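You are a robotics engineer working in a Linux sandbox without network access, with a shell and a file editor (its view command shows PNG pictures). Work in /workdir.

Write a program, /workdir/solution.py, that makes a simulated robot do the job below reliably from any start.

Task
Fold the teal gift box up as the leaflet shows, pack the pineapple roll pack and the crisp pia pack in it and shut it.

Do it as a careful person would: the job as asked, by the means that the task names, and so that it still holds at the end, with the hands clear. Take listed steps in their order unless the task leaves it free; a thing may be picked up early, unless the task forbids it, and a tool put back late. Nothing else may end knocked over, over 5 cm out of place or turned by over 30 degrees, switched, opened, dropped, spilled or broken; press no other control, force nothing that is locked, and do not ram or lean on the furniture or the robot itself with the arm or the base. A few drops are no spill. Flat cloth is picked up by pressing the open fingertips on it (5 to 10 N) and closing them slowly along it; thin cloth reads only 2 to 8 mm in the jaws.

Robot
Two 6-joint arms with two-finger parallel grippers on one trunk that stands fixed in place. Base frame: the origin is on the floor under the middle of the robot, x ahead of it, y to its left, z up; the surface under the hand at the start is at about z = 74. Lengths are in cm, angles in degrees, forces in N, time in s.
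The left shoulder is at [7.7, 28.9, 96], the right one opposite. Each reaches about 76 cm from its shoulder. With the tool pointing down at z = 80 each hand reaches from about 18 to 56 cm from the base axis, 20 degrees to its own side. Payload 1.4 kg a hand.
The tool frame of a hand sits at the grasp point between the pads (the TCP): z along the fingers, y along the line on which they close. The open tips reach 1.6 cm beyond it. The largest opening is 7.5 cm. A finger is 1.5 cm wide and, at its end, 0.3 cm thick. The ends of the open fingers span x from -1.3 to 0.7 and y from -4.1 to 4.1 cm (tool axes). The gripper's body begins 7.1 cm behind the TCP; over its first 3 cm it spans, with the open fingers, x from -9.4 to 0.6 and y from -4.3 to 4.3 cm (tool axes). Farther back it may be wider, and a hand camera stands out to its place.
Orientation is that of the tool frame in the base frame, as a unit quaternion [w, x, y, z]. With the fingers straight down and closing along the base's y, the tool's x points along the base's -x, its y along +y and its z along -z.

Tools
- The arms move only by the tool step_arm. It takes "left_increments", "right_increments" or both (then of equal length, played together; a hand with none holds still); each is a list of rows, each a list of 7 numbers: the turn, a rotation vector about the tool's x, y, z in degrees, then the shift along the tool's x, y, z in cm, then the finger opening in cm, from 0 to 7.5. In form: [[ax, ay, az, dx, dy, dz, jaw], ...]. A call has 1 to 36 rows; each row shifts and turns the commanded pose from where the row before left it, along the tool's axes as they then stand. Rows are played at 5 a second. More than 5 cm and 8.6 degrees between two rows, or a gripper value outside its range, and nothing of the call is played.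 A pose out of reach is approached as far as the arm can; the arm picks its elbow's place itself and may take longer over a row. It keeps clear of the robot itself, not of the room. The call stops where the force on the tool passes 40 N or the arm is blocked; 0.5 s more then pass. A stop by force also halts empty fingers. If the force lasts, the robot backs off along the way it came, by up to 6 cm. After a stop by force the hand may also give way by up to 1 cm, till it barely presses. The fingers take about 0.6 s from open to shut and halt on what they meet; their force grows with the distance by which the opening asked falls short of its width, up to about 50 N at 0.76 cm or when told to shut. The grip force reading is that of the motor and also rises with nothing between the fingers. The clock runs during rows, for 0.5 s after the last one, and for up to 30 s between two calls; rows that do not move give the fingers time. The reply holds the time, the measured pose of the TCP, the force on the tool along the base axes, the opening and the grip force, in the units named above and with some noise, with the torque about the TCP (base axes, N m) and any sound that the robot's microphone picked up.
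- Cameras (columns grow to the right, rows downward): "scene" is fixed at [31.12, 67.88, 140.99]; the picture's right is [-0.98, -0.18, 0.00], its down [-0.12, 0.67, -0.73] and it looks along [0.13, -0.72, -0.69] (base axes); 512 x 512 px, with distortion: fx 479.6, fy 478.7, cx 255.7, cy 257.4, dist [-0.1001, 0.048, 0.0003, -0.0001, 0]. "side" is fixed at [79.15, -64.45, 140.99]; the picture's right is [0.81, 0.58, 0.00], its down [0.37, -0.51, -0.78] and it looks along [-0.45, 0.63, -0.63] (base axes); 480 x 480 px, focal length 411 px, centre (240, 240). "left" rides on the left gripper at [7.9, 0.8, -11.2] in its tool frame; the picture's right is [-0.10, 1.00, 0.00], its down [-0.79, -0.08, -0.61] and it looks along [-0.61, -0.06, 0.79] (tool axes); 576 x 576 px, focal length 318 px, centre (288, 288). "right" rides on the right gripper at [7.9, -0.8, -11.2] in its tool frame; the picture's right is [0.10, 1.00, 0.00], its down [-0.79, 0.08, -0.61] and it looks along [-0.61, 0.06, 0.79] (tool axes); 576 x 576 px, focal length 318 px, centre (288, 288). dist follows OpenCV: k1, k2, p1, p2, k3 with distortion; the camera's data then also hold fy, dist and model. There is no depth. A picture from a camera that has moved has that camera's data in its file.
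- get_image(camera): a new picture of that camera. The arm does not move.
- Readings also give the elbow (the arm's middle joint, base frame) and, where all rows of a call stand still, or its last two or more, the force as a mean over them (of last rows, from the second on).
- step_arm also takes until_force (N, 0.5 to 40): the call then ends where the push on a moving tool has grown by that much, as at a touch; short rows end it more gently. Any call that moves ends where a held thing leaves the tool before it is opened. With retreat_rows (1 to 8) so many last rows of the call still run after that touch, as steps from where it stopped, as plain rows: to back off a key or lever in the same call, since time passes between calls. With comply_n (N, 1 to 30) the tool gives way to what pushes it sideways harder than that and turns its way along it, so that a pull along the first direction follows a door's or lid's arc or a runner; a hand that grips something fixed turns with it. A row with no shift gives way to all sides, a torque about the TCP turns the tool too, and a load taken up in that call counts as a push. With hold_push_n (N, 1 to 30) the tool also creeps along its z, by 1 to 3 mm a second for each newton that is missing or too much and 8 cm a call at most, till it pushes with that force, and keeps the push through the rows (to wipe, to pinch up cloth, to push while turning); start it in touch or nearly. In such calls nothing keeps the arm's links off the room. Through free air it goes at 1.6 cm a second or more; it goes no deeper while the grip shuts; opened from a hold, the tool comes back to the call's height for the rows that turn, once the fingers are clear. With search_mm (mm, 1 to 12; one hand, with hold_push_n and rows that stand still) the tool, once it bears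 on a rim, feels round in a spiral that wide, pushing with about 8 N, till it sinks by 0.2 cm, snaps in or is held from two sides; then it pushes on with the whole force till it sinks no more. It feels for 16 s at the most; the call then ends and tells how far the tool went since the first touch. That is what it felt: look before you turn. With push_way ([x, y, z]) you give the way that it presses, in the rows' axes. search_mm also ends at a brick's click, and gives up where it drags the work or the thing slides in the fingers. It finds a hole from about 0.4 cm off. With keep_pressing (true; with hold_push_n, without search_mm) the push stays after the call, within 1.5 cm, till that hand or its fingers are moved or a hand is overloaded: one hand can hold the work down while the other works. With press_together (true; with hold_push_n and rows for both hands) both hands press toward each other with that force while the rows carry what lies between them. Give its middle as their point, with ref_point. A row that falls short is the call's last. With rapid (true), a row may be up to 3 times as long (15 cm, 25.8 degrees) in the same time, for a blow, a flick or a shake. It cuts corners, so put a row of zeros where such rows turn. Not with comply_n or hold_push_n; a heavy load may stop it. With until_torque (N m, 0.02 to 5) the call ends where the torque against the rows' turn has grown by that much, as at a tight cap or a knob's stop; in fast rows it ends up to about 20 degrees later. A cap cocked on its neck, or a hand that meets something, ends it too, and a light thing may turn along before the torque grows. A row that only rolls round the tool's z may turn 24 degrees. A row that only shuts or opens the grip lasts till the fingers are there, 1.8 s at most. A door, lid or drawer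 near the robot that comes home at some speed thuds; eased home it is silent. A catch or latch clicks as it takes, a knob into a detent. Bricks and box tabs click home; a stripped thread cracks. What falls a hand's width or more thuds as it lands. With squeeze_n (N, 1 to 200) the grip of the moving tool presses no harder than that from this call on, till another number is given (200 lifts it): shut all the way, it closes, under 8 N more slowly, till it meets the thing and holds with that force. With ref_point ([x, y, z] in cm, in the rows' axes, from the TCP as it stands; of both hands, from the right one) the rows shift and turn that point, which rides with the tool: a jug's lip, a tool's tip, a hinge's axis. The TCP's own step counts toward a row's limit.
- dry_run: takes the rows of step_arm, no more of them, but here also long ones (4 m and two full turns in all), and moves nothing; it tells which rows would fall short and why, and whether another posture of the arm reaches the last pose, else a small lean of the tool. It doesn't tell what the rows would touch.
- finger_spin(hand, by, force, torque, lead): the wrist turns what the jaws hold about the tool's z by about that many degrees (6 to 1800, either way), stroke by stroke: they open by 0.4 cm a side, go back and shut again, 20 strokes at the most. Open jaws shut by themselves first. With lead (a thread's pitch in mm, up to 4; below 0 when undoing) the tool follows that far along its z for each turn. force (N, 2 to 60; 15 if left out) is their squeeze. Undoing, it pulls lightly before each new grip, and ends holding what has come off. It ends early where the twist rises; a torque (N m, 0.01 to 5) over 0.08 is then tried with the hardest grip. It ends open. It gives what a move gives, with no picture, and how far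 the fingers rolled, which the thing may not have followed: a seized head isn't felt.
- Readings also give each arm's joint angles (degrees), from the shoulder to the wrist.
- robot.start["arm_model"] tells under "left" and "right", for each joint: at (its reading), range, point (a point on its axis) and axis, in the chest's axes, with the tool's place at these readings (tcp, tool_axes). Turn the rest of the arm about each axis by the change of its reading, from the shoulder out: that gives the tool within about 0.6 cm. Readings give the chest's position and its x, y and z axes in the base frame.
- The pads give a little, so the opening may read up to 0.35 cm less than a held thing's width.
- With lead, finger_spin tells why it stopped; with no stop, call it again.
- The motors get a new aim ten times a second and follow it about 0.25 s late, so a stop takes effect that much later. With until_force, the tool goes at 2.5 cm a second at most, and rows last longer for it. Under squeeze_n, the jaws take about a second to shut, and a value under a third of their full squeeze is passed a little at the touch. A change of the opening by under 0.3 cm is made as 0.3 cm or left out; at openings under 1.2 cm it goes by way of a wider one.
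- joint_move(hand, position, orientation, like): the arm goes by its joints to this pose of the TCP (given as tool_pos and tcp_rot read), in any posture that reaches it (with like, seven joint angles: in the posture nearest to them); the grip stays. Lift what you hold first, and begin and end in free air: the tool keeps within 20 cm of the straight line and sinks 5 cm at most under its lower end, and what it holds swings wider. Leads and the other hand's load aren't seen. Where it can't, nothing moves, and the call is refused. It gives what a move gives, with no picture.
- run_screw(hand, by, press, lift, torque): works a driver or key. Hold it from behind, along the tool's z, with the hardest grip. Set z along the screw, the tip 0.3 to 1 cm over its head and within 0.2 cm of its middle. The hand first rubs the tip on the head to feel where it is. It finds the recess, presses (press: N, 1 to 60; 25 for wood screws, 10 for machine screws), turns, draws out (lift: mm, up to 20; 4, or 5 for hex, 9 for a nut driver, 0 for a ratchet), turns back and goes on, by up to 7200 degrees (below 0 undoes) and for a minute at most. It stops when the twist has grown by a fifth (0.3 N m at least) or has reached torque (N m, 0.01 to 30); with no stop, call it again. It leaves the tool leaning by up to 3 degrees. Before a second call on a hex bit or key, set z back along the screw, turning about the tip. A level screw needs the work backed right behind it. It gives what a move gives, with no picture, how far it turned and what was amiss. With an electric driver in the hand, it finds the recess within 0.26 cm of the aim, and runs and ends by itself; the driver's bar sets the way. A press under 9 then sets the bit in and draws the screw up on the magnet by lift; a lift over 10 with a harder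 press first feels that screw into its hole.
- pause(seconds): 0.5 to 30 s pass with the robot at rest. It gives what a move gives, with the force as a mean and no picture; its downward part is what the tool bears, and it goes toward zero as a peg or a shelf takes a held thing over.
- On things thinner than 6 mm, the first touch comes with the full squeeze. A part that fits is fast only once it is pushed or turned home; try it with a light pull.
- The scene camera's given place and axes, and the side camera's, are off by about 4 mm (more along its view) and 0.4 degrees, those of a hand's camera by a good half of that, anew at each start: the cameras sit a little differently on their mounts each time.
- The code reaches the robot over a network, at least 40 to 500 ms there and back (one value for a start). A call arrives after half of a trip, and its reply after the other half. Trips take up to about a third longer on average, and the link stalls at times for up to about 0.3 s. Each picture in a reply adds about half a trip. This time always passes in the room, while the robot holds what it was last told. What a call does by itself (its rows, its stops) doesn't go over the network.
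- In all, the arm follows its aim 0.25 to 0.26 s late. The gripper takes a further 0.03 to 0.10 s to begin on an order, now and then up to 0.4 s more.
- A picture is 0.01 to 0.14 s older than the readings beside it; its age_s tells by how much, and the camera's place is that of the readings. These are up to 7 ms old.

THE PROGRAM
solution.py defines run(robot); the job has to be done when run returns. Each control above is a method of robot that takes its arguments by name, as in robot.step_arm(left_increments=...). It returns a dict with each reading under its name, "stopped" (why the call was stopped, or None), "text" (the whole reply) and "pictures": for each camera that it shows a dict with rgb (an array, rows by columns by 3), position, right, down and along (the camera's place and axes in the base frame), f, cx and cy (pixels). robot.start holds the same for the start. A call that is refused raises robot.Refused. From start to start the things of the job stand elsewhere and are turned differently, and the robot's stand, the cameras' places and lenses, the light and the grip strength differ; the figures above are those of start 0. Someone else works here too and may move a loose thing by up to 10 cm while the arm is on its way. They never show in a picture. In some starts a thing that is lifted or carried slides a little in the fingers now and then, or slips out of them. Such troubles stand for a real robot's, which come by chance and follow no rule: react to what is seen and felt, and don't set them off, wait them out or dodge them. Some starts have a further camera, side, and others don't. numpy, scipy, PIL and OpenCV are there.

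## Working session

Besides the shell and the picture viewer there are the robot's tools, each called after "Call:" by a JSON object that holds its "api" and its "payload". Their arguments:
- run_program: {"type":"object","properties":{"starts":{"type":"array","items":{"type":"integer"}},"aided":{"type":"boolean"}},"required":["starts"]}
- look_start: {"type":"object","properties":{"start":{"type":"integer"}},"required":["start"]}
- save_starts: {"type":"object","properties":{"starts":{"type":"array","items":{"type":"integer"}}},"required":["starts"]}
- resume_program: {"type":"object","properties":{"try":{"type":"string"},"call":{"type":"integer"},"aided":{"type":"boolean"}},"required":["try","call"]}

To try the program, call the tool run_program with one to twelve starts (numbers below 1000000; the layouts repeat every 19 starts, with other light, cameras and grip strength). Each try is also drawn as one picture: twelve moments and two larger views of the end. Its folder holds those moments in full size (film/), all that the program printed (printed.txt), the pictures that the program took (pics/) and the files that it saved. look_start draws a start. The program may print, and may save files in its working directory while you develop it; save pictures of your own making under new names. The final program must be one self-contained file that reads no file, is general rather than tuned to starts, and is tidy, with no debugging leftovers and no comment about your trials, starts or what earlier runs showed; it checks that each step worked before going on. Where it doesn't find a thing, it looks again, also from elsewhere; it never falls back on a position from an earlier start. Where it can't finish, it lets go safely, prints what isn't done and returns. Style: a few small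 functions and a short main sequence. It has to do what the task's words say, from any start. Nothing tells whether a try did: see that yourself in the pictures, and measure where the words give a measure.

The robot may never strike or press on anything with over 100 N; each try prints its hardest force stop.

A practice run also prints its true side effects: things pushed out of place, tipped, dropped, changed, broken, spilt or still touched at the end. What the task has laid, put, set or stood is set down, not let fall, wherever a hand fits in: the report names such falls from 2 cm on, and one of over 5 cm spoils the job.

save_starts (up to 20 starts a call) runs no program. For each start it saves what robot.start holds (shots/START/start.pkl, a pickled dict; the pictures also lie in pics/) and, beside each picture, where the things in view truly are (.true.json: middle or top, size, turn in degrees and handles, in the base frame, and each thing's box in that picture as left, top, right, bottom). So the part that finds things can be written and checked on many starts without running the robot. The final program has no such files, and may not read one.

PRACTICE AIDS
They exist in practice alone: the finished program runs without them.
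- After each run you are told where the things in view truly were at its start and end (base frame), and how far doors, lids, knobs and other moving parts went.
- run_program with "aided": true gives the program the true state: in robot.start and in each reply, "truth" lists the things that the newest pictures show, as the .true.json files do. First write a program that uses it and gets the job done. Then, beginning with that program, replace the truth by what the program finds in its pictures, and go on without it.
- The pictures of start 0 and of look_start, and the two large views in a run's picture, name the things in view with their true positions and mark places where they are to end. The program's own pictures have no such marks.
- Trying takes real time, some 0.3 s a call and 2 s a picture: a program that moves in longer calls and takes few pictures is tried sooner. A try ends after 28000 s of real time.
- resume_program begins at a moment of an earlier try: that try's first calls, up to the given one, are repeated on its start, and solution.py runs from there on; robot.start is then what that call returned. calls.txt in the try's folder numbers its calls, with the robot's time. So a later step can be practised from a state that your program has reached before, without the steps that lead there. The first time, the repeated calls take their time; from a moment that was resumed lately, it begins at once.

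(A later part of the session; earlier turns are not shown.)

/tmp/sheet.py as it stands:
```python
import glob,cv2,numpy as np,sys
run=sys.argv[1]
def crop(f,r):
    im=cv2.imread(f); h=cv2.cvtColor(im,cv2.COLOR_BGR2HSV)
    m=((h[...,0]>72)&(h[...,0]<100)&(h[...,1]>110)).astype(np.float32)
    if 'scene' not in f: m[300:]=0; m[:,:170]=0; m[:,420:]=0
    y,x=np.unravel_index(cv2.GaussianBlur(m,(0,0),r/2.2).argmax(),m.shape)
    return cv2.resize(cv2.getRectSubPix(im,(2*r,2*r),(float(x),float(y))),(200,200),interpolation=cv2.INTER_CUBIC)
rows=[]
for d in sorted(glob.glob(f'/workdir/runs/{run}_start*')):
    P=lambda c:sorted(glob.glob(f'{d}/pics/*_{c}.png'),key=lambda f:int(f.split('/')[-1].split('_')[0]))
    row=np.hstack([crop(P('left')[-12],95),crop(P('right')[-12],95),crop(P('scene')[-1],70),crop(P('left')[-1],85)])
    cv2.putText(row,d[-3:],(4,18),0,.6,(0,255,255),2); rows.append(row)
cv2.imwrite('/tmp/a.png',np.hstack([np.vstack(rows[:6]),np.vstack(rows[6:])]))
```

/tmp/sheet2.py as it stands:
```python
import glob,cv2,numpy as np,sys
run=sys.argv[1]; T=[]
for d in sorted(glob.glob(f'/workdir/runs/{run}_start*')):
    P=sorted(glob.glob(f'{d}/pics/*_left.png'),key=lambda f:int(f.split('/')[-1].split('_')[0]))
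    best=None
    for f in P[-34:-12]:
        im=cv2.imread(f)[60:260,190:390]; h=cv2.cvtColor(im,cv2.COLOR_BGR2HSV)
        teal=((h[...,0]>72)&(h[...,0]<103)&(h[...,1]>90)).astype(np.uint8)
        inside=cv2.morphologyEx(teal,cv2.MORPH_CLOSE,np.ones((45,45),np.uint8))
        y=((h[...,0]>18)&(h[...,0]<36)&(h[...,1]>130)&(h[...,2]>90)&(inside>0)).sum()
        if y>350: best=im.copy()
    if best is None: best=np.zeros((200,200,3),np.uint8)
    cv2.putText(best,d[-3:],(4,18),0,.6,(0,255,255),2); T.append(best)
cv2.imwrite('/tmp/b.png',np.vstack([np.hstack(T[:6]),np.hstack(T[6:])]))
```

Call:
{"api": "run_program", "payload": {"starts": [207,208,209,210,211,212,213,214,215,216]}}

```text
start 207: the program ran to its end; ended at 1168 s after 776 calls; force stops 0; side effects: none; picture: runs/183_start207/film.png
truly, at the start (base frame, cm): teal gift box middle [28.4, 9.1, 74.1], turned -111.0 degrees; pineapple roll pack middle [35.7, 41.0, 74.9], turned -96.0 degrees; teal gift box inside top [28.7, 8.9, 74.3], turned -111.0 degrees; crisp pia pack middle [52.5, -18.5, 74.9], turned -82.0 degrees; teal gift box left inner wall middle [34.9, 26.0, 74.1], turned to 0.0 degrees (shut 90.0, open 0.0); teal gift box left front ear middle [23.9, 22.1, 74.1], turned to -0.0 degrees (shut 90.0, open 0.0); teal gift box left wall top middle [33.7, 22.9, 74.1], turned to 0.0 degrees (shut 90.0, open 0.0); teal gift box right lid wing middle [41.6, -6.2, 74.1], turned to 0.0 degrees (shut 90.0, open 0.0); teal gift box left outer wall middle [32.4, 19.7, 74.1], turned to -0.0 degrees (shut 90.0, open 0.0); teal gift box right inner wall middle [21.9, -7.8, 74.1], turned to 0.0 degrees (shut 90.0, open 0.0)
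truly, at the end (base frame, cm): teal gift box right wall top middle [45.3, -8.6, 80.3], turned to 89.9 degrees (shut 90.0, open 0.0); teal gift box left wall top middle [47.2, 7.3, 80.3], turned to 76.2 degrees (shut 90.0, open 0.0); teal gift box right outer wall middle [45.3, -8.9, 77.2], turned to 89.5 degrees (shut 90.0, open 0.0); teal gift box right inner wall middle [45.3, -8.2, 77.3], turned to 89.4 degrees (shut 90.0, open 0.0); teal gift box right lid wing middle [45.5, -7.3, 77.8], turned to 103.1 degrees (shut 90.0, open 0.0); teal gift box left outer wall middle [47.2, 7.6, 77.2], turned to 89.7 degrees (shut 90.0, open 0.0); teal gift box left inner wall middle [47.2, 6.9, 77.4], turned to 102.9 degrees (shut 90.0, open 0.0); teal gift box lid middle [46.3, -0.7, 80.0], turned to 91.0 degrees (shut 90.0, open 0.0); teal gift box front wall middle [40.3, 0.1, 77.2], turned to 89.2 degrees (shut 90.0, open 0.0); teal gift box back wall middle [52.0, -1.3, 77.2], turned to 91.2 degrees (shut 90.0, open 0.0)
truly, parts that move: teal gift box left inner wall turns from 90 (shut) to 0 (open) degrees: 0 at the start, 0 to 125.7 on the way, 102.9 at the end; teal gift box left front ear turns from 90 (shut) to 0 (open) degrees: -0 at the start, -24.4 to 154.8 on the way, 89.5 at the end; teal gift box left wall top turns from 90 (shut) to 0 (open) degrees: 0 at the start, 0 to 80.7 on the way, 76.2 at the end; teal gift box right lid wing turns from 90 (shut) to 0 (open) degrees: 0 at the start, -6.5 to 172 on the way, 103.1 at the end; teal gift box left outer wall turns from 90 (shut) to 0 (open) degrees: -0 at the start, -0.1 to 90.5 on the way, 89.7 at the end; teal gift box right inner wall turns from 90 (shut) to 0 (open) degrees: 0 at the start, 0 to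 106.3 on the way, 89.4 at the end; teal gift box left back ear turns from 90 (shut) to 0 (open) degrees: 0 at the start, -22 to 158.7 on the way, 89.5 at the end; teal gift box front wall turns from 90 (shut) to 0 (open) degrees: 0 at the start, 0 to 146.8 on the way, 89.2 at the end
The box is folded, packed and shut.

start 208: the program ran to its end; ended at 1284 s after 730 calls; force stops 0; side effects: none; picture: runs/183_start208/film.png
truly, at the start (base frame, cm): teal gift box middle [28.0, 8.9, 74.1], turned -68.0 degrees; pineapple roll pack middle [30.9, 32.3, 74.9], turned 137.0 degrees; teal gift box inside top [28.4, 9.1, 74.3], turned -68.0 degrees; crisp pia pack middle [21.3, -30.7, 74.9], turned 106.0 degrees; teal gift box left back ear middle [32.1, 22.1, 74.1], turned to 0.0 degrees (shut 90.0, open 0.0); teal gift box right front ear middle [23.9, -4.2, 74.1], turned to -0.0 degrees (shut 90.0, open 0.0); teal gift box left outer wall middle [23.6, 19.5, 74.1], turned to -0.0 degrees (shut 90.0, open 0.0); teal gift box left wall top middle [22.4, 22.6, 74.1], turned to 0.0 degrees (shut 90.0, open 0.0); teal gift box left lid wing middle [40.9, 24.5, 74.1], turned to 0.0 degrees (shut 90.0, open 0.0); teal gift box right outer wall middle [32.4, -1.6, 74.1], turned to -0.0 degrees (shut 90.0, open 0.0); teal gift box right wall top middle [33.6, -4.7, 74.1], turned to 0.0 degrees (shut 90.0, open 0.0); teal gift box left inner wall middle [21.1, 25.7, 74.1], turned to 0.0 degrees (shut 90.0, open 0.0); teal gift box right inner wall middle [34.9, -7.8, 74.1], turned to 0.0 degrees (shut 90.0, open 0.0); teal gift box back wall middle [36.3, 12.4, 74.1], turned to -0.0 degrees (shut 90.0, open 0.0); teal gift box front wall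 middle [19.8, 5.5, 74.1], turned to 0.0 degrees (shut 90.0, open 0.0); teal gift box lid middle [44.4, 15.7, 74.1], turned to -0.0 degrees (shut 90.0, open 0.0)
truly, at the end (base frame, cm): teal gift box left wall top middle [42.4, 7.9, 80.3], turned to 87.4 degrees (shut 90.0, open 0.0); teal gift box right wall top middle [42.7, -8.2, 80.3], turned to 87.9 degrees (shut 90.0, open 0.0); teal gift box left outer wall middle [42.4, 8.2, 77.2], turned to 89.6 degrees (shut 90.0, open 0.0); teal gift box left inner wall middle [42.4, 7.5, 77.3], turned to 91.9 degrees (shut 90.0, open 0.0); teal gift box left lid wing middle [42.4, 6.9, 77.8], turned to 94.2 degrees (shut 90.0, open 0.0); teal gift box right outer wall middle [42.7, -8.5, 77.2], turned to 89.5 degrees (shut 90.0, open 0.0); teal gift box right lid wing middle [42.7, -7.3, 77.8], turned to 92.4 degrees (shut 90.0, open 0.0); teal gift box right inner wall middle [42.7, -7.8, 77.3], turned to 91.4 degrees (shut 90.0, open 0.0); teal gift box lid middle [42.6, -0.2, 80.0], turned to 91.0 degrees (shut 90.0, open 0.0); teal gift box front wall middle [36.6, -0.3, 77.2], turned to 89.2 degrees (shut 90.0, open 0.0); teal gift box back wall middle [48.4, 0.0, 77.2], turned to 91.2 degrees (shut 90.0, open 0.0)
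truly, parts that move: teal gift box left back ear turns from 90 (shut) to 0 (open) degrees: 0 at the start, -25.8 to 160.8 on the way, 89.5 at the end; teal gift box right front ear turns from 90 (shut) to 0 (open) degrees: -0 at the start, -25.6 to 153.8 on the way, 89.5 at the end; teal gift box left outer wall turns from 90 (shut) to 0 (open) degrees: -0 at the start, -0.1 to 90.4 on the way, 89.6 at the end; teal gift box left wall top turns from 90 (shut) to 0 (open) degrees: 0 at the start, 0 to 98.8 on the way, 87.4 at the end; teal gift box left lid wing turns from 90 (shut) to 0 (open) degrees: 0 at the start, 0 to 172 on the way, 94.2 at the end; teal gift box right outer wall turns from 90 (shut) to 0 (open) degrees: -0 at the start, -0.1 to 90.4 on the way, 89.5 at the end; teal gift box right wall top turns from 90 (shut) to 0 (open) degrees: 0 at the start, 0 to 99.1 on the way, 87.9 at the end; teal gift box left inner wall turns from 90 (shut) to 0 (open) degrees: 0 at the start, 0 to 109.4 on the way, 91.9 at the end
The box is folded, packed and shut.

start 209: the program ran to its end; ended at 1161 s after 691 calls; force stops 0; side effects: none; picture: runs/183_start209/film.png
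truly, at the start (base frame, cm): teal gift box middle [40.6, -2.6, 74.1], turned -77.0 degrees; pineapple roll pack middle [43.1, 26.3, 74.9], turned -55.0 degrees; teal gift box inside top [41.0, -2.5, 74.3], turned -77.0 degrees; crisp pia pack middle [38.5, -33.0, 74.9], turned 35.0 degrees; teal gift box right front ear middle [34.4, -14.9, 74.1], turned to -0.0 degrees (shut 90.0, open 0.0); teal gift box right outer wall middle [43.1, -13.7, 74.1], turned to -0.0 degrees (shut 90.0, open 0.0); teal gift box right wall top middle [43.9, -17.0, 74.1], turned to 0.0 degrees (shut 90.0, open 0.0); teal gift box right inner wall middle [44.6, -20.3, 74.1], turned to 0.0 degrees (shut 90.0, open 0.0); teal gift box front wall middle [31.9, -4.6, 74.1], turned to 0.0 degrees (shut 90.0, open 0.0); teal gift box right back ear middle [51.6, -11.0, 74.1], turned to 0.0 degrees (shut 90.0, open 0.0); teal gift box back wall middle [49.4, -0.6, 74.1], turned to -0.0 degrees (shut 90.0, open 0.0); teal gift box left front ear middle [29.7, 5.8, 74.1], turned to -0.0 degrees (shut 90.0, open 0.0); teal gift box left outer wall middle [38.1, 8.5, 74.1], turned to -0.0 degrees (shut 90.0, open 0.0); teal gift box right lid wing middle [60.1, -7.9, 74.1], turned to 0.0 degrees (shut 90.0, open 0.0); teal gift box lid middle [57.9, 1.3, 74.1], turned to -0.0 degrees (shut 90.0, open 0.0); teal gift box left wall top middle [37.3, 11.8, 74.1], turned to 0.0 degrees (shut 90.0, open 0.0)
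truly, at the end (base frame, cm): teal gift box right wall top middle [42.7, -9.4, 80.3], turned to 86.8 degrees (shut 90.0, open 0.0); teal gift box left wall top middle [42.2, 6.7, 80.3], turned to 87.4 degrees (shut 90.0, open 0.0); teal gift box right outer wall middle [42.7, -9.7, 77.2], turned to 89.6 degrees (shut 90.0, open 0.0); teal gift box right lid wing middle [42.7, -8.5, 77.8], turned to 90.9 degrees (shut 90.0, open 0.0); teal gift box right inner wall middle [42.7, -9.0, 77.3], turned to 92.6 degrees (shut 90.0, open 0.0); teal gift box left outer wall middle [42.2, 7.0, 77.2], turned to 89.6 degrees (shut 90.0, open 0.0); teal gift box left inner wall middle [42.3, 6.3, 77.3], turned to 91.9 degrees (shut 90.0, open 0.0); teal gift box left lid wing middle [42.3, 5.7, 77.8], turned to 92.9 degrees (shut 90.0, open 0.0); teal gift box lid middle [42.5, -1.4, 80.0], turned to 91.0 degrees (shut 90.0, open 0.0); teal gift box front wall middle [36.5, -1.5, 77.2], turned to 89.2 degrees (shut 90.0, open 0.0); teal gift box back wall middle [48.3, -1.2, 77.2], turned to 91.2 degrees (shut 90.0, open 0.0)
truly, parts that move: teal gift box right front ear turns from 90 (shut) to 0 (open) degrees: -0 at the start, -27.5 to 156 on the way, 89.5 at the end; teal gift box right outer wall turns from 90 (shut) to 0 (open) degrees: -0 at the start, -0.1 to 90.4 on the way, 89.6 at the end; teal gift box right wall top turns from 90 (shut) to 0 (open) degrees: 0 at the start, 0 to 96.4 on the way, 86.8 at the end; teal gift box right inner wall turns from 90 (shut) to 0 (open) degrees: 0 at the start, 0 to 108 on the way, 92.6 at the end; teal gift box front wall turns from 90 (shut) to 0 (open) degrees: 0 at the start, 0 to 148 on the way, 89.2 at the end; teal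 gift box right back ear turns from 90 (shut) to 0 (open) degrees: 0 at the start, -23.3 to 156.1 on the way, 89.5 at the end; teal gift box back wall turns from 90 (shut) to 0 (open) degrees: -0 at the start, -0.1 to 146.8 on the way, 91.2 at the end; teal gift box left front ear turns from 90 (shut) to 0 (open) degrees: -0 at the start, -27.8 to 155.6 on the way, 89.5 at the end
The box is folded, packed and shut.

start 210: the program ran to its end; ended at 1043 s after 744 calls; force stops 0; side effects: none; picture: runs/183_start210/film.png
truly, at the start (base frame, cm): teal gift box middle [39.1, 0.4, 74.1], turned -118.0 degrees; pineapple roll pack middle [50.3, 37.1, 74.9], turned -175.0 degrees; teal gift box inside top [39.4, 0.2, 74.3], turned -118.0 degrees; crisp pia pack middle [29.6, -30.7, 74.9], turned 137.0 degrees; teal gift box right inner wall middle [30.6, -15.6, 74.1], turned to 0.0 degrees (shut 90.0, open 0.0); teal gift box right wall top middle [32.1, -12.7, 74.1], turned to 0.0 degrees (shut 90.0, open 0.0); teal gift box right outer wall middle [33.7, -9.7, 74.1], turned to -0.0 degrees (shut 90.0, open 0.0); teal gift box right front ear middle [26.3, -4.9, 74.1], turned to -0.0 degrees (shut 90.0, open 0.0); teal gift box right back ear middle [41.9, -13.2, 74.1], turned to 0.0 degrees (shut 90.0, open 0.0); teal gift box front wall middle [31.2, 4.5, 74.1], turned to 0.0 degrees (shut 90.0, open 0.0); teal gift box back wall middle [47.0, -3.8, 74.1], turned to -0.0 degrees (shut 90.0, open 0.0); teal gift box right lid wing middle [50.4, -16.4, 74.1], turned to 0.0 degrees (shut 90.0, open 0.0); teal gift box lid middle [54.7, -8.0, 74.1], turned to -0.0 degrees (shut 90.0, open 0.0); teal gift box left outer wall middle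 [44.4, 10.4, 74.1], turned to -0.0 degrees (shut 90.0, open 0.0); teal gift box left front ear middle [36.2, 13.9, 74.1], turned to -0.0 degrees (shut 90.0, open 0.0); teal gift box left back ear middle [51.8, 5.6, 74.1], turned to 0.0 degrees (shut 90.0, open 0.0)
truly, at the end (base frame, cm): teal gift box right wall top middle [42.9, -8.0, 80.3], turned to 87.2 degrees (shut 90.0, open 0.0); teal gift box left wall top middle [43.5, 8.0, 80.3], turned to 87.2 degrees (shut 90.0, open 0.0); teal gift box right outer wall middle [42.9, -8.4, 77.2], turned to 89.6 degrees (shut 90.0, open 0.0); teal gift box right inner wall middle [42.9, -7.6, 77.3], turned to 92.1 degrees (shut 90.0, open 0.0); teal gift box right lid wing middle [43.0, -6.8, 77.8], turned to 100.1 degrees (shut 90.0, open 0.0); teal gift box left outer wall middle [43.5, 8.3, 77.2], turned to 89.6 degrees (shut 90.0, open 0.0); teal gift box left lid wing middle [43.5, 7.1, 77.8], turned to 92.4 degrees (shut 90.0, open 0.0); teal gift box left inner wall middle [43.5, 7.6, 77.3], turned to 92.1 degrees (shut 90.0, open 0.0); teal gift box lid middle [43.2, 0.0, 80.0], turned to 91.1 degrees (shut 90.0, open 0.0); teal gift box front wall middle [37.2, 0.2, 77.2], turned to 89.2 degrees (shut 90.0, open 0.0); teal gift box back wall middle [49.0, -0.2, 77.2], turned to 91.2 degrees (shut 90.0, open 0.0)
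truly, parts that move: teal gift box right inner wall turns from 90 (shut) to 0 (open) degrees: 0 at the start, 0 to 108.9 on the way, 92.1 at the end; teal gift box right wall top turns from 90 (shut) to 0 (open) degrees: 0 at the start, 0 to 99 on the way, 87.2 at the end; teal gift box right outer wall turns from 90 (shut) to 0 (open) degrees: -0 at the start, -0.1 to 90.4 on the way, 89.6 at the end; teal gift box right front ear turns from 90 (shut) to 0 (open) degrees: -0 at the start, -25.6 to 155.9 on the way, 89.5 at the end; teal gift box right back ear turns from 90 (shut) to 0 (open) degrees: 0 at the start, -23.2 to 160.1 on the way, 89.4 at the end; teal gift box front wall turns from 90 (shut) to 0 (open) degrees: 0 at the start, 0 to 147.1 on the way, 89.2 at the end; teal gift box back wall turns from 90 (shut) to 0 (open) degrees: -0 at the start, -0 to 146.8 on the way, 91.2 at the end; teal gift box right lid wing turns from 90 (shut) to 0 (open) degrees: 0 at the start, -5.1 to 172 on the way, 100.1 at the end
Trouble while trying to latch the right side: the side is not between the fingers
The box is folded, packed and shut.

start 211: the program ran to its end; ended at 1203 s after 720 calls; force stops 0; side effects: none; picture: runs/183_start211/film.png
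truly, at the start (base frame, cm): teal gift box middle [33.9, 9.9, 74.1], turned -100.0 degrees; pineapple roll pack middle [54.3, 34.5, 74.9], turned 66.0 degrees; teal gift box inside top [34.3, 9.9, 74.3], turned -100.0 degrees; crisp pia pack middle [30.1, -18.4, 74.9], turned -28.0 degrees; teal gift box right wall top middle [31.3, -4.6, 74.1], turned to 0.0 degrees (shut 90.0, open 0.0); teal gift box right inner wall middle [30.7, -7.9, 74.1], turned to 0.0 degrees (shut 90.0, open 0.0); teal gift box right front ear middle [23.3, 1.0, 74.1], turned to -0.0 degrees (shut 90.0, open 0.0); teal gift box right outer wall middle [31.9, -1.3, 74.1], turned to -0.0 degrees (shut 90.0, open 0.0); teal gift box right back ear middle [40.7, -2.1, 74.1], turned to 0.0 degrees (shut 90.0, open 0.0); teal gift box front wall middle [25.1, 11.5, 74.1], turned to 0.0 degrees (shut 90.0, open 0.0); teal gift box back wall middle [42.7, 8.4, 74.1], turned to -0.0 degrees (shut 90.0, open 0.0); teal gift box right lid wing middle [49.8, -2.5, 74.1], turned to 0.0 degrees (shut 90.0, open 0.0); teal gift box left front ear middle [27.1, 21.9, 74.1], turned to -0.0 degrees (shut 90.0, open 0.0); teal gift box left inner wall middle [37.1, 27.8, 74.1], turned to 0.0 degrees (shut 90.0, open 0.0); teal gift box left outer wall middle [35.9, 21.2, 74.1], turned to -0.0 degrees (shut 90.0, open 0.0); teal gift box lid middle [51.4, 6.8, 74.1], turned to -0.0 degrees (shut 90.0, open 0.0)
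truly, at the end (base frame, cm): teal gift box left wall top middle [41.0, 8.0, 80.3], turned to 85.8 degrees (shut 90.0, open 0.0); teal gift box right wall top middle [42.4, -8.0, 80.3], turned to 85.5 degrees (shut 90.0, open 0.0); teal gift box left outer wall middle [41.0, 8.3, 77.2], turned to 89.6 degrees (shut 90.0, open 0.0); teal gift box left inner wall middle [41.1, 7.6, 77.3], turned to 93.5 degrees (shut 90.0, open 0.0); teal gift box left lid wing middle [41.1, 7.1, 77.8], turned to 92.8 degrees (shut 90.0, open 0.0); teal gift box right outer wall middle [42.4, -8.3, 77.2], turned to 89.6 degrees (shut 90.0, open 0.0); teal gift box right inner wall middle [42.3, -7.6, 77.3], turned to 93.8 degrees (shut 90.0, open 0.0); teal gift box right lid wing middle [42.3, -7.0, 77.8], turned to 94.6 degrees (shut 90.0, open 0.0); teal gift box lid middle [41.7, 0.0, 80.0], turned to 91.0 degrees (shut 90.0, open 0.0); teal gift box front wall middle [35.8, -0.5, 77.2], turned to 89.2 degrees (shut 90.0, open 0.0); teal gift box back wall middle [47.5, 0.5, 77.2], turned to 91.2 degrees (shut 90.0, open 0.0)
truly, parts that move: teal gift box right wall top turns from 90 (shut) to 0 (open) degrees: 0 at the start, 0 to 99.4 on the way, 85.5 at the end; teal gift box right inner wall turns from 90 (shut) to 0 (open) degrees: 0 at the start, 0 to 108.2 on the way, 93.8 at the end; teal gift box right front ear turns from 90 (shut) to 0 (open) degrees: -0 at the start, -25.7 to 155.5 on the way, 89.5 at the end; teal gift box right outer wall turns from 90 (shut) to 0 (open) degrees: -0 at the start, -0.1 to 90.4 on the way, 89.6 at the end; teal gift box right back ear turns from 90 (shut) to 0 (open) degrees: 0 at the start, -23.1 to 159 on the way, 89.5 at the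 end; teal gift box front wall turns from 90 (shut) to 0 (open) degrees: 0 at the start, 0 to 146.8 on the way, 89.2 at the end; teal gift box back wall turns from 90 (shut) to 0 (open) degrees: -0 at the start, -0.1 to 146.8 on the way, 91.2 at the end; teal gift box right lid wing turns from 90 (shut) to 0 (open) degrees: 0 at the start, -4.6 to 172 on the way, 94.6 at the end
The box is folded, packed and shut.

start 212: the program ran to its end; ended at 1320 s after 762 calls; force stops 0; side effects: none; picture: runs/183_start212/film.png
truly, at the start (base frame, cm): teal gift box middle [37.6, -14.7, 74.1], turned -78.0 degrees; pineapple roll pack middle [49.4, 26.7, 74.9], turned -61.0 degrees; teal gift box inside top [38.0, -14.6, 74.3], turned -78.0 degrees; crisp pia pack middle [59.5, -35.0, 74.9], turned -114.0 degrees; teal gift box left inner wall middle [33.9, 3.1, 74.1], turned to 0.0 degrees (shut 90.0, open 0.0); teal gift box left wall top middle [34.6, -0.2, 74.1], turned to 0.0 degrees (shut 90.0, open 0.0); teal gift box left outer wall middle [35.3, -3.5, 74.1], turned to -0.0 degrees (shut 90.0, open 0.0); teal gift box left front ear middle [26.8, -6.1, 74.1], turned to -0.0 degrees (shut 90.0, open 0.0); teal gift box left back ear middle [44.1, -2.5, 74.1], turned to 0.0 degrees (shut 90.0, open 0.0); teal gift box left lid wing middle [53.2, -1.8, 74.1], turned to 0.0 degrees (shut 90.0, open 0.0); teal gift box front wall middle [28.9, -16.5, 74.1], turned to 0.0 degrees (shut 90.0, open 0.0); teal gift box back wall middle [46.4, -12.8, 74.1], turned to -0.0 degrees (shut 90.0, open 0.0); teal gift box right front ear middle [31.1, -26.8, 74.1], turned to -0.0 degrees (shut 90.0, open 0.0); teal gift box lid middle [55.0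, -11.0, 74.1], turned to -0.0 degrees (shut 90.0, open 0.0); teal gift box right inner wall middle [41.3, -32.4, 74.1], turned to 0.0 degrees (shut 90.0, open 0.0); teal gift box right wall top middle [40.6, -29.1, 74.1], turned to 0.0 degrees (shut 90.0, open 0.0)
truly, at the end (base frame, cm): teal gift box left wall top middle [42.6, 8.0, 80.3], turned to 77.7 degrees (shut 90.0, open 0.0); teal gift box right wall top middle [43.3, -8.1, 80.3], turned to 87.6 degrees (shut 90.0, open 0.0); teal gift box left outer wall middle [42.6, 8.3, 77.2], turned to 89.7 degrees (shut 90.0, open 0.0); teal gift box right outer wall middle [43.3, -8.4, 77.2], turned to 89.5 degrees (shut 90.0, open 0.0); teal gift box left inner wall middle [42.6, 7.6, 77.4], turned to 101.5 degrees (shut 90.0, open 0.0); teal gift box right lid wing middle [43.3, -7.1, 77.8], turned to 92.7 degrees (shut 90.0, open 0.0); teal gift box right inner wall middle [43.3, -7.7, 77.3], turned to 91.8 degrees (shut 90.0, open 0.0); teal gift box lid middle [43.0, -0.1, 80.0], turned to 91.0 degrees (shut 90.0, open 0.0); teal gift box front wall middle [37.0, -0.3, 77.2], turned to 89.2 degrees (shut 90.0, open 0.0); teal gift box back wall middle [48.8, 0.2, 77.2], turned to 91.2 degrees (shut 90.0, open 0.0)
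truly, parts that move: teal gift box left inner wall turns from 90 (shut) to 0 (open) degrees: 0 at the start, 0 to 134.2 on the way, 101.5 at the end; teal gift box left wall top turns from 90 (shut) to 0 (open) degrees: 0 at the start, -0.2 to 80.9 on the way, 77.7 at the end; teal gift box left outer wall turns from 90 (shut) to 0 (open) degrees: -0 at the start, -0.1 to 90.5 on the way, 89.7 at the end; teal gift box left front ear turns from 90 (shut) to 0 (open) degrees: -0 at the start, -27.3 to 159.4 on the way, 89.5 at the end; teal gift box left back ear turns from 90 (shut) to 0 (open) degrees: 0 at the start, -26.2 to 159.5 on the way, 89.7 at the end; teal gift box left lid wing turns from 90 (shut) to 0 (open) degrees: 0 at the start, 0 to 172 on the way, 94.7 at the end; teal gift box front wall turns from 90 (shut) to 0 (open) degrees: 0 at the start, 0 to 147.7 on the way, 89.2 at the end; teal gift box back wall turns from 90 (shut) to 0 (open) degrees: -0 at the start, -0 to 147 on the way, 91.2 at the end
The box is folded, packed and shut.

start 213: the program ran to its end; ended at 1056 s after 691 calls; force stops 0; side effects: none; picture: runs/183_start213/film.png
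truly, at the start (base frame, cm): teal gift box middle [29.0, -3.9, 74.1], turned -126.0 degrees; pineapple roll pack middle [30.8, 30.5, 74.9], turned -60.0 degrees; teal gift box inside top [29.3, -4.1, 74.3], turned -126.0 degrees; crisp pia pack middle [27.9, -35.3, 74.9], turned -145.0 degrees; teal gift box left front ear middle [28.2, 9.9, 74.1], turned to -0.0 degrees (shut 90.0, open 0.0); teal gift box left wall top middle [37.8, 8.0, 74.1], turned to 0.0 degrees (shut 90.0, open 0.0); teal gift box left outer wall middle [35.8, 5.3, 74.1], turned to -0.0 degrees (shut 90.0, open 0.0); teal gift box left inner wall middle [39.8, 10.7, 74.1], turned to 0.0 degrees (shut 90.0, open 0.0); teal gift box front wall middle [21.8, 1.4, 74.1], turned to 0.0 degrees (shut 90.0, open 0.0); teal gift box left back ear middle [42.4, -0.6, 74.1], turned to 0.0 degrees (shut 90.0, open 0.0); teal gift box right back ear middle [29.8, -17.7, 74.1], turned to 0.0 degrees (shut 90.0, open 0.0); teal gift box back wall middle [36.2, -9.2, 74.1], turned to -0.0 degrees (shut 90.0, open 0.0); teal gift box right outer wall middle [22.2, -13.1, 74.1], turned to -0.0 degrees (shut 90.0, open 0.0); teal gift box right wall top middle [20.2, -15.8, 74.1], turned to 0.0 degrees (shut 90.0, open 0.0); teal gift box right lid wing middle [37.8, -22.1, 74.1], turned to 0.0 degrees (shut 90.0, open 0.0); teal gift box right inner wall middle [18.3, -18.5, 74.1], turned to 0.0 degrees (shut 90.0, open 0.0)
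truly, at the end (base frame, cm): teal gift box left wall top middle [41.7, 8.8, 80.3], turned to 84.9 degrees (shut 90.0, open 0.0); teal gift box right wall top middle [42.4, -7.3, 80.3], turned to 83.8 degrees (shut 90.0, open 0.0); teal gift box left outer wall middle [41.7, 9.1, 77.2], turned to 89.6 degrees (shut 90.0, open 0.0); teal gift box left inner wall middle [41.7, 8.4, 77.3], turned to 94.4 degrees (shut 90.0, open 0.0); teal gift box left lid wing middle [41.7, 7.7, 77.8], turned to 94.9 degrees (shut 90.0, open 0.0); teal gift box right outer wall middle [42.4, -7.6, 77.2], turned to 89.6 degrees (shut 90.0, open 0.0); teal gift box right inner wall middle [42.4, -6.9, 77.3], turned to 95.5 degrees (shut 90.0, open 0.0); teal gift box right lid wing middle [42.4, -6.2, 77.8], turned to 96.2 degrees (shut 90.0, open 0.0); teal gift box lid middle [42.1, 0.7, 80.0], turned to 91.0 degrees (shut 90.0, open 0.0); teal gift box front wall middle [36.1, 0.5, 77.2], turned to 89.2 degrees (shut 90.0, open 0.0); teal gift box back wall middle [47.9, 1.0, 77.2], turned to 91.2 degrees (shut 90.0, open 0.0); gift box leaflet middle [70.3, -5.1, 87.3], turned -88.0 degrees
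truly, parts that move: teal gift box left front ear turns from 90 (shut) to 0 (open) degrees: -0 at the start, -20.5 to 156.8 on the way, 89.5 at the end; teal gift box left wall top turns from 90 (shut) to 0 (open) degrees: 0 at the start, -0.5 to 97.9 on the way, 84.9 at the end; teal gift box left outer wall turns from 90 (shut) to 0 (open) degrees: -0 at the start, -0.8 to 90.4 on the way, 89.6 at the end; teal gift box left inner wall turns from 90 (shut) to 0 (open) degrees: 0 at the start, 0 to 109.4 on the way, 94.4 at the end; teal gift box front wall turns from 90 (shut) to 0 (open) degrees: 0 at the start, 0 to 145.3 on the way, 89.2 at the end; teal gift box left back ear turns from 90 (shut) to 0 (open) degrees: 0 at the start, -24.8 to 157.9 on the way, 89.5 at the end; teal gift box right back ear turns from 90 (shut) to 0 (open) degrees: 0 at the start, -22.9 to 160.9 on the way, 89.6 at the end; teal gift box back wall turns from 90 (shut) to 0 (open) degrees: -0 at the start, -0 to 146.6 on the way, 91.2 at the end
The box is folded, packed and shut.

start 214: the program ran to its end; ended at 1191 s after 722 calls; force stops 0; side effects: none; picture: runs/183_start214/film.png
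truly, at the start (base frame, cm): teal gift box middle [31.4, 11.2, 74.1], turned -72.0 degrees; pineapple roll pack middle [36.8, 38.0, 74.9], turned 74.0 degrees; teal gift box inside top [31.7, 11.4, 74.3], turned -72.0 degrees; crisp pia pack middle [31.4, -27.5, 74.9], turned -92.0 degrees; teal gift box left wall top middle [26.7, 25.3, 74.1], turned to 0.0 degrees (shut 90.0, open 0.0); teal gift box right front ear middle [26.3, -1.6, 74.1], turned to -0.0 degrees (shut 90.0, open 0.0); teal gift box left inner wall middle [25.7, 28.4, 74.1], turned to 0.0 degrees (shut 90.0, open 0.0); teal gift box left outer wall middle [27.8, 22.1, 74.1], turned to -0.0 degrees (shut 90.0, open 0.0); teal gift box left back ear middle [36.4, 24.1, 74.1], turned to 0.0 degrees (shut 90.0, open 0.0); teal gift box right wall top middle [36.0, -2.8, 74.1], turned to 0.0 degrees (shut 90.0, open 0.0); teal gift box right inner wall middle [37.0, -6.0, 74.1], turned to 0.0 degrees (shut 90.0, open 0.0); teal gift box right outer wall middle [34.9, 0.4, 74.1], turned to -0.0 degrees (shut 90.0, open 0.0); teal gift box left front ear middle [19.6, 18.5, 74.1], turned to -0.0 degrees (shut 90.0, open 0.0); teal gift box front wall middle [22.9, 8.4, 74.1], turned to 0.0 degrees (shut 90.0, open 0.0); teal gift box left lid wing middle [45.3, 25.8, 74.1], turned to 0.0 degrees (shut 90.0, open 0.0); teal gift box back wall middle [39.9, 14.0, 74.1], turned to -0.0 degrees (shut 90.0, open 0.0)
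truly, at the end (base frame, cm): teal gift box right wall top middle [43.2, -8.8, 80.2], turned to 90.5 degrees (shut 90.0, open 0.0); teal gift box left wall top middle [42.2, 7.2, 80.3], turned to 88.5 degrees (shut 90.0, open 0.0); teal gift box left outer wall middle [42.2, 7.5, 77.2], turned to 89.5 degrees (shut 90.0, open 0.0); teal gift box right outer wall middle [43.2, -9.2, 77.2], turned to 89.6 degrees (shut 90.0, open 0.0); teal gift box right lid wing middle [43.2, -7.9, 77.8], turned to 93.2 degrees (shut 90.0, open 0.0); teal gift box left inner wall middle [42.2, 6.8, 77.3], turned to 90.8 degrees (shut 90.0, open 0.0); teal gift box right inner wall middle [43.2, -8.4, 77.2], turned to 88.8 degrees (shut 90.0, open 0.0); teal gift box left lid wing middle [42.3, 6.2, 77.8], turned to 93.3 degrees (shut 90.0, open 0.0); teal gift box lid middle [42.7, -0.8, 80.0], turned to 91.1 degrees (shut 90.0, open 0.0); teal gift box front wall middle [36.8, -1.2, 77.2], turned to 89.2 degrees (shut 90.0, open 0.0); teal gift box back wall middle [48.5, -0.5, 77.2], turned to 91.2 degrees (shut 90.0, open 0.0)
truly, parts that move: teal gift box left wall top turns from 90 (shut) to 0 (open) degrees: 0 at the start, 0 to 98.3 on the way, 88.5 at the end; teal gift box right front ear turns from 90 (shut) to 0 (open) degrees: -0 at the start, -26.1 to 152.9 on the way, 89.5 at the end; teal gift box left inner wall turns from 90 (shut) to 0 (open) degrees: 0 at the start, 0 to 109.3 on the way, 90.8 at the end; teal gift box left outer wall turns from 90 (shut) to 0 (open) degrees: -0 at the start, -0.2 to 90.4 on the way, 89.5 at the end; teal gift box left back ear turns from 90 (shut) to 0 (open) degrees: 0 at the start, -25.8 to 162.1 on the way, 89.5 at the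 end; teal gift box right wall top turns from 90 (shut) to 0 (open) degrees: 0 at the start, 0 to 99 on the way, 90.5 at the end; teal gift box right inner wall turns from 90 (shut) to 0 (open) degrees: 0 at the start, 0 to 95.5 on the way, 88.8 at the end; teal gift box right outer wall turns from 90 (shut) to 0 (open) degrees: -0 at the start, -0.1 to 90.4 on the way, 89.6 at the end
The box is folded, packed and shut.

start 215: the program ran to its end; ended at 1391 s after 738 calls; force stops 0; side effects: none; picture: runs/183_start215/film.png
truly, at the start (base frame, cm): teal gift box middle [41.7, -7.7, 74.1], turned -83.0 degrees; pineapple roll pack middle [47.8, 19.1, 74.9], turned 153.0 degrees; teal gift box inside top [42.1, -7.7, 74.3], turned -83.0 degrees; crisp pia pack middle [57.2, -32.4, 74.9], turned -55.0 degrees; teal gift box left front ear middle [31.7, 1.8, 74.1], turned to -0.0 degrees (shut 90.0, open 0.0); teal gift box left wall top middle [40.0, 7.0, 74.1], turned to 0.0 degrees (shut 90.0, open 0.0); teal gift box left inner wall middle [39.6, 10.3, 74.1], turned to 0.0 degrees (shut 90.0, open 0.0); teal gift box left outer wall middle [40.4, 3.6, 74.1], turned to -0.0 degrees (shut 90.0, open 0.0); teal gift box front wall middle [32.9, -8.8, 74.1], turned to 0.0 degrees (shut 90.0, open 0.0); teal gift box left back ear middle [49.2, 3.9, 74.1], turned to 0.0 degrees (shut 90.0, open 0.0); teal gift box right front ear middle [34.2, -19.3, 74.1], turned to -0.0 degrees (shut 90.0, open 0.0); teal gift box back wall middle [50.6, -6.6, 74.1], turned to -0.0 degrees (shut 90.0, open 0.0); teal gift box right outer wall middle [43.1, -19.0, 74.1], turned to -0.0 degrees (shut 90.0, open 0.0); teal gift box left lid wing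 middle [58.3, 3.8, 74.1], turned to 0.0 degrees (shut 90.0, open 0.0); teal gift box right wall top middle [43.5, -22.4, 74.1], turned to 0.0 degrees (shut 90.0, open 0.0); teal gift box right back ear middle [51.8, -17.2, 74.1], turned to 0.0 degrees (shut 90.0, open 0.0)
truly, at the end (base frame, cm): teal gift box right wall top middle [43.2, -8.9, 80.3], turned to 88.9 degrees (shut 90.0, open 0.0); teal gift box left wall top middle [43.3, 7.2, 80.3], turned to 87.0 degrees (shut 90.0, open 0.0); teal gift box right outer wall middle [43.2, -9.2, 77.2], turned to 89.5 degrees (shut 90.0, open 0.0); teal gift box right inner wall middle [43.2, -8.5, 77.3], turned to 90.4 degrees (shut 90.0, open 0.0); teal gift box right lid wing middle [43.2, -7.9, 77.8], turned to 95.1 degrees (shut 90.0, open 0.0); teal gift box left outer wall middle [43.3, 7.5, 77.2], turned to 89.6 degrees (shut 90.0, open 0.0); teal gift box left lid wing middle [43.3, 6.3, 77.8], turned to 91.5 degrees (shut 90.0, open 0.0); teal gift box left inner wall middle [43.3, 6.8, 77.3], turned to 92.3 degrees (shut 90.0, open 0.0); teal gift box lid middle [43.2, -0.8, 80.0], turned to 91.0 degrees (shut 90.0, open 0.0); teal gift box front wall middle [37.3, -0.8, 77.2], turned to 89.2 degrees (shut 90.0, open 0.0); teal gift box back wall middle [49.1, -0.9, 77.2], turned to 91.2 degrees (shut 90.0, open 0.0)
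truly, parts that move: teal gift box left front ear turns from 90 (shut) to 0 (open) degrees: -0 at the start, -24.2 to 156.7 on the way, 89.5 at the end; teal gift box left wall top turns from 90 (shut) to 0 (open) degrees: 0 at the start, -0.3 to 98.4 on the way, 87 at the end; teal gift box left inner wall turns from 90 (shut) to 0 (open) degrees: 0 at the start, 0 to 108.2 on the way, 92.3 at the end; teal gift box left outer wall turns from 90 (shut) to 0 (open) degrees: -0 at the start, -0.1 to 90.4 on the way, 89.6 at the end; teal gift box front wall turns from 90 (shut) to 0 (open) degrees: 0 at the start, 0 to 146.7 on the way, 89.2 at the end; teal gift box left back ear turns from 90 (shut) to 0 (open) degrees: 0 at the start, -26.4 to 158.6 on the way, 89.5 at the end; teal gift box right front ear turns from 90 (shut) to 0 (open) degrees: -0 at the start, -27.1 to 157.1 on the way, 89.5 at the end; teal gift box back wall turns from 90 (shut) to 0 (open) degrees: -0 at the start, -0 to 147.1 on the way, 91.2 at the end
The box is folded, packed and shut.

start 216: the program ran to its end; ended at 1122 s after 744 calls; force stops 0; side effects: none; picture: runs/183_start216/film.png
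truly, at the start (base frame, cm): teal gift box middle [48.2, 6.4, 74.1], turned -158.0 degrees; pineapple roll pack middle [41.9, 35.2, 74.9], turned -12.0 degrees; teal gift box inside top [48.4, 6.0, 74.3], turned -158.0 degrees; crisp pia pack middle [41.4, -30.2, 74.9], turned 67.0 degrees; teal gift box right front ear middle [35.1, 10.5, 74.1], turned to -0.0 degrees (shut 90.0, open 0.0); teal gift box front wall middle [44.8, 14.7, 74.1], turned to 0.0 degrees (shut 90.0, open 0.0); teal gift box right inner wall middle [31.5, -0.5, 74.1], turned to 0.0 degrees (shut 90.0, open 0.0); teal gift box right wall top middle [34.5, 0.8, 74.1], turned to 0.0 degrees (shut 90.0, open 0.0); teal gift box right outer wall middle [37.7, 2.1, 74.1], turned to -0.0 degrees (shut 90.0, open 0.0); teal gift box left front ear middle [54.7, 18.6, 74.1], turned to -0.0 degrees (shut 90.0, open 0.0); teal gift box right back ear middle [41.8, -5.8, 74.1], turned to 0.0 degrees (shut 90.0, open 0.0); teal gift box right lid wing middle [46.2, -13.7, 74.1], turned to 0.0 degrees (shut 90.0, open 0.0); teal gift box left outer wall middle [58.8, 10.7, 74.1], turned to -0.0 degrees (shut 90.0, open 0.0); teal gift box back wall middle [51.6, -1.9, 74.1], turned to -0.0 degrees (shut 90.0, open 0.0); teal gift box left wall top middle [61.9, 12.0, 74.1], turned to 0.0 degrees (shut 90.0, open 0.0); teal gift box lid middle [55.0, -10.0, 74.1], turned to -0.0 degrees (shut 90.0, open 0.0)
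truly, at the end (base frame, cm): teal gift box right wall top middle [44.0, -8.5, 80.3], turned to 87.5 degrees (shut 90.0, open 0.0); teal gift box left wall top middle [43.3, 7.6, 80.3], turned to 86.8 degrees (shut 90.0, open 0.0); teal gift box right outer wall middle [44.0, -8.8, 77.2], turned to 89.5 degrees (shut 90.0, open 0.0); teal gift box right lid wing middle [43.9, -7.5, 77.8], turned to 93.0 degrees (shut 90.0, open 0.0); teal gift box right inner wall middle [44.0, -8.1, 77.3], turned to 91.8 degrees (shut 90.0, open 0.0); teal gift box left outer wall middle [43.3, 7.9, 77.2], turned to 89.6 degrees (shut 90.0, open 0.0); teal gift box left inner wall middle [43.3, 7.2, 77.3], turned to 92.5 degrees (shut 90.0, open 0.0); teal gift box left lid wing middle [43.4, 6.6, 77.8], turned to 93.3 degrees (shut 90.0, open 0.0); teal gift box lid middle [43.7, -0.5, 80.0], turned to 91.0 degrees (shut 90.0, open 0.0); teal gift box front wall middle [37.7, -0.7, 77.2], turned to 89.2 degrees (shut 90.0, open 0.0)
truly, parts that move: teal gift box right front ear turns from 90 (shut) to 0 (open) degrees: -0 at the start, -26.7 to 154.3 on the way, 89.5 at the end; teal gift box front wall turns from 90 (shut) to 0 (open) degrees: 0 at the start, 0 to 147.3 on the way, 89.2 at the end; teal gift box right inner wall turns from 90 (shut) to 0 (open) degrees: 0 at the start, 0 to 107.7 on the way, 91.8 at the end; teal gift box right wall top turns from 90 (shut) to 0 (open) degrees: 0 at the start, 0 to 98.4 on the way, 87.5 at the end; teal gift box right outer wall turns from 90 (shut) to 0 (open) degrees: -0 at the start, -2.5 to 90.4 on the way, 89.5 at the end; teal gift box left front ear turns from 90 (shut) to 0 (open) degrees: -0 at the start, -25.9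 to 155.3 on the way, 89.5 at the end; teal gift box right back ear turns from 90 (shut) to 0 (open) degrees: 0 at the start, -23.3 to 159 on the way, 89.5 at the end; teal gift box right lid wing turns from 90 (shut) to 0 (open) degrees: 0 at the start, -5.1 to 172 on the way, 93 at the end
The box is folded, packed and shut.
```

```bash
cd /workdir && dev/py /tmp/sheet.py 183 && dev/py /tmp/sheet2.py 183; cmp solution.py runs/183_start216/solution.py && echo same; grep -n "^import\|^from\|print(" solution.py; grep -n -i "truth\|debug\|trial\|imwrite\|aided" solution.py
```

```text
same
4:from the front wall to the lid, y to the left and z up from the table. Lengths are in cm, angles in degrees, forces in N.
6:import re
7:from contextlib import suppress
8:from itertools import product
10:import cv2
11:import numpy as np
12:from scipy.ndimage import map_coordinates
13:from scipy.optimize import lsq_linear
14:from scipy.spatial import cKDTree
15:from scipy.spatial.transform import Rotation
799:            print(f'Trouble while trying to {task}: {trouble}')
1502:            print(f'Stopped: {trouble}. Not done:', ', '.join(task for _, task in STEPS[number:]))
1504:    print('The box is folded, packed and shut.')
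610:        trials = [dict(zip(choices, angles)) for angles in product(*choices.values())]
611:        covers = [self.cover([*self.state[:3], *{**self.folds, **trial}.values()]) for trial in trials]
612:        return max(covers), trials[np.argmax(covers)]
695:            trials = [pose @ twist(count * step * np.array([x, y, 0, 0, 0, yaw])) for count in (0, -1, 1, -2, 2, -3, 3)]
696:            pose = max(trials, key=lambda trial: pack_cover(views, evidences, trial).sum())Traceback (most recent call last):
  File "/tmp/sheet.py", line 14, in <module>
    cv2.imwrite('/tmp/a.png',np.hstack([np.vstack(rows[:6]),np.vstack(rows[6:])]))
                             ~~~~~~~~~^^^^^^^^^^^^^^^^^^^^^^^^^^^^^^^^^^^^^^^^^^^
    return _nx.concatenate(arrs, 1, dtype=dtype, casting=casting)
           ~~~~~~~~~~~~~~~^^^^^^^^^^^^^^^^^^^^^^^^^^^^^^^^^^^^^^^
ValueError: all the input array dimensions except for the concatenation axis must match exactly, but along dimension 0, the array at index 0 has size 1200 and the array at index 1 has size 800
```

View /tmp/a.png

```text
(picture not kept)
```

View /tmp/b.png

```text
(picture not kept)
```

```bash
cd /workdir && rm /tmp/a.png /tmp/b.png; sed -i 's/\[:6\]/[:5]/; s/\[6:\]/[5:]/' /tmp/sheet.py /tmp/sheet2.py; dev/py /tmp/sheet.py 183; dev/py /tmp/sheet2.py 183; ls /tmp/a.png /tmp/b.png
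```

```text
/tmp/a.png
/tmp/b.png
```

View /tmp/a.png

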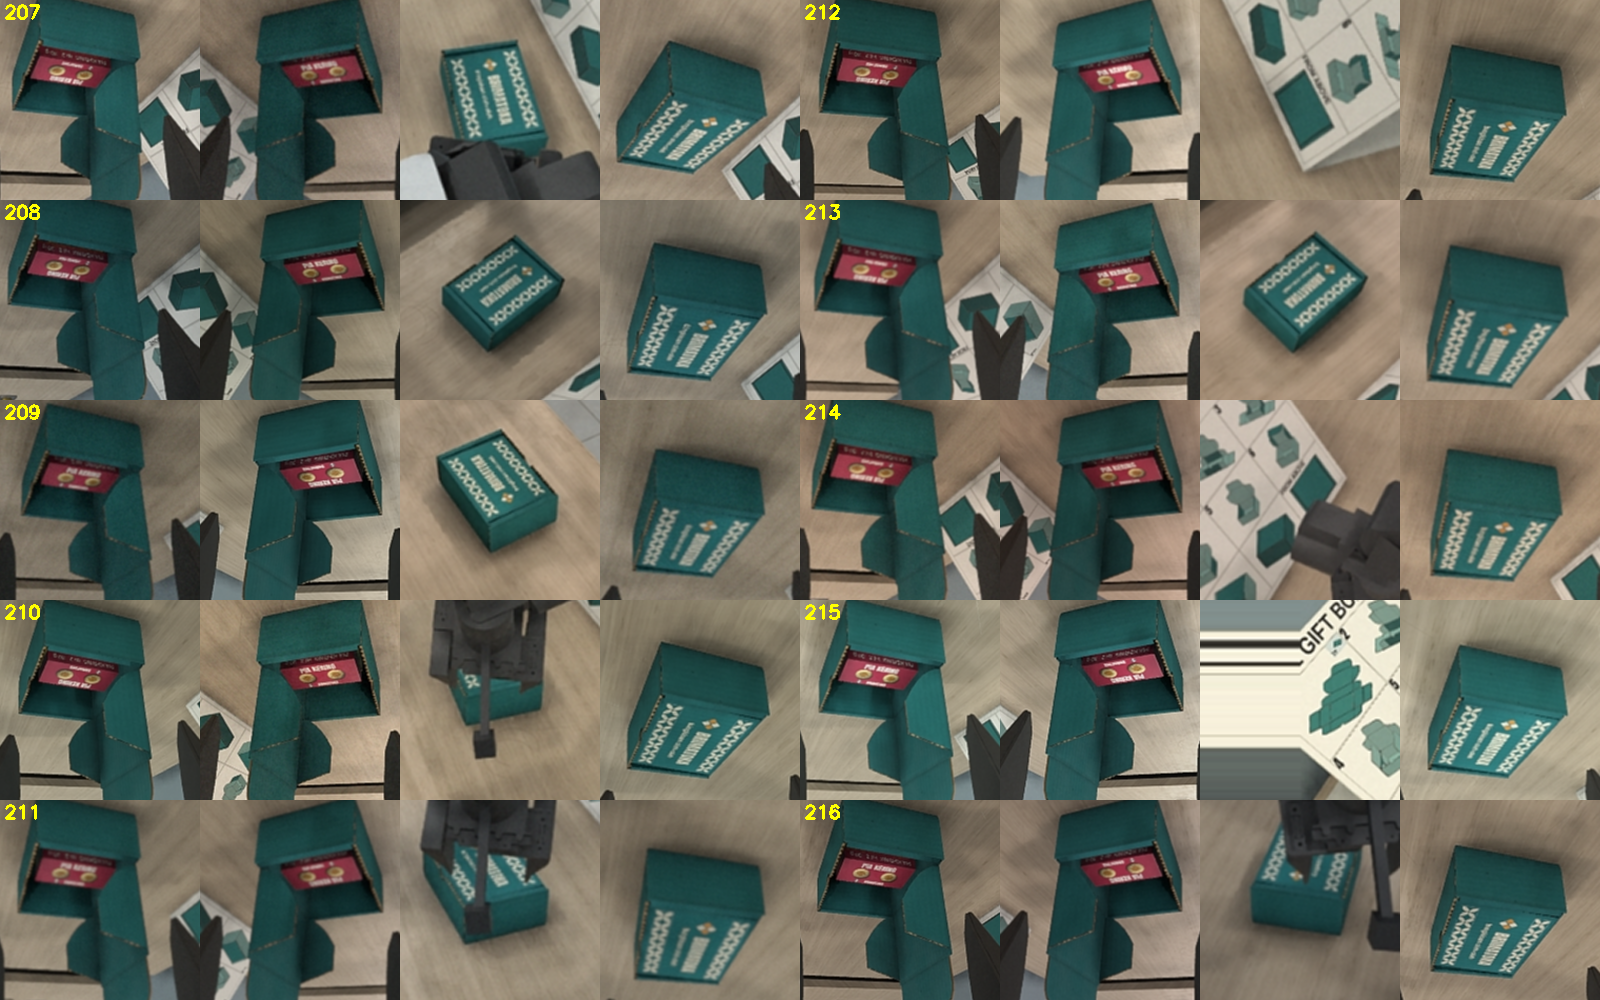

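View /tmp/b.png

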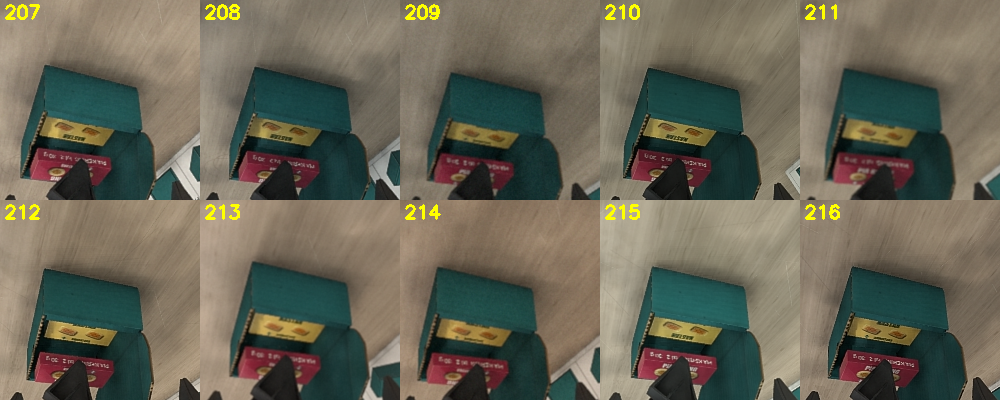

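```bash
cd /workdir && grep -H "Trouble\|Stopped" runs/{169,172,180,183}_*/printed.txt | cut -c6-175; cmp solution.py dev/merged_183.py && echo final
```

```text
169_start174/printed.txt:Trouble while trying to lift the back wall: stopped in row 22 (right hand): the force on the tool passed its limit at 40 N (the readings are from
169_start177/printed.txt:Stopped: could not move the box into reach. Not done: lift the flaps, stand the front and back walls up, fold the ears in, roll the sides over, p
172_start187/printed.txt:Stopped: could not lift the front flap. Not done: lift the flaps, stand the front and back walls up, fold the ears in, roll the sides over, put t
180_start200/printed.txt:Trouble while trying to lift the front flap: stopped in row 2 (right hand): the force on the tool passed its limit at 40 N (the readings are from
180_start201/printed.txt:Trouble while trying to shut the lid: the lid or its tuck flap has not followed the fingers
180_start201/printed.txt:Trouble while trying to shut the lid: the lid or its tuck flap has not followed the fingers
180_start201/printed.txt:Trouble while trying to shut the lid: the lid or its tuck flap has not followed the fingers
180_start201/printed.txt:Trouble while trying to shut the lid: the lid or its tuck flap has not followed the fingers
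180_start201/printed.txt:Stopped: could not shut the lid. Not done: shut the box
180_start202/printed.txt:Trouble while trying to lift the front flap: stopped in row 2 (right hand): the force on the tool passed its limit at 40 N (the readings are from
180_start204/printed.txt:Trouble while trying to put the crisp pia pack in: the crisp pia pack has slipped out of the fingers
183_start210/printed.txt:Trouble while trying to latch the right side: the side is not between the fingers
final
```

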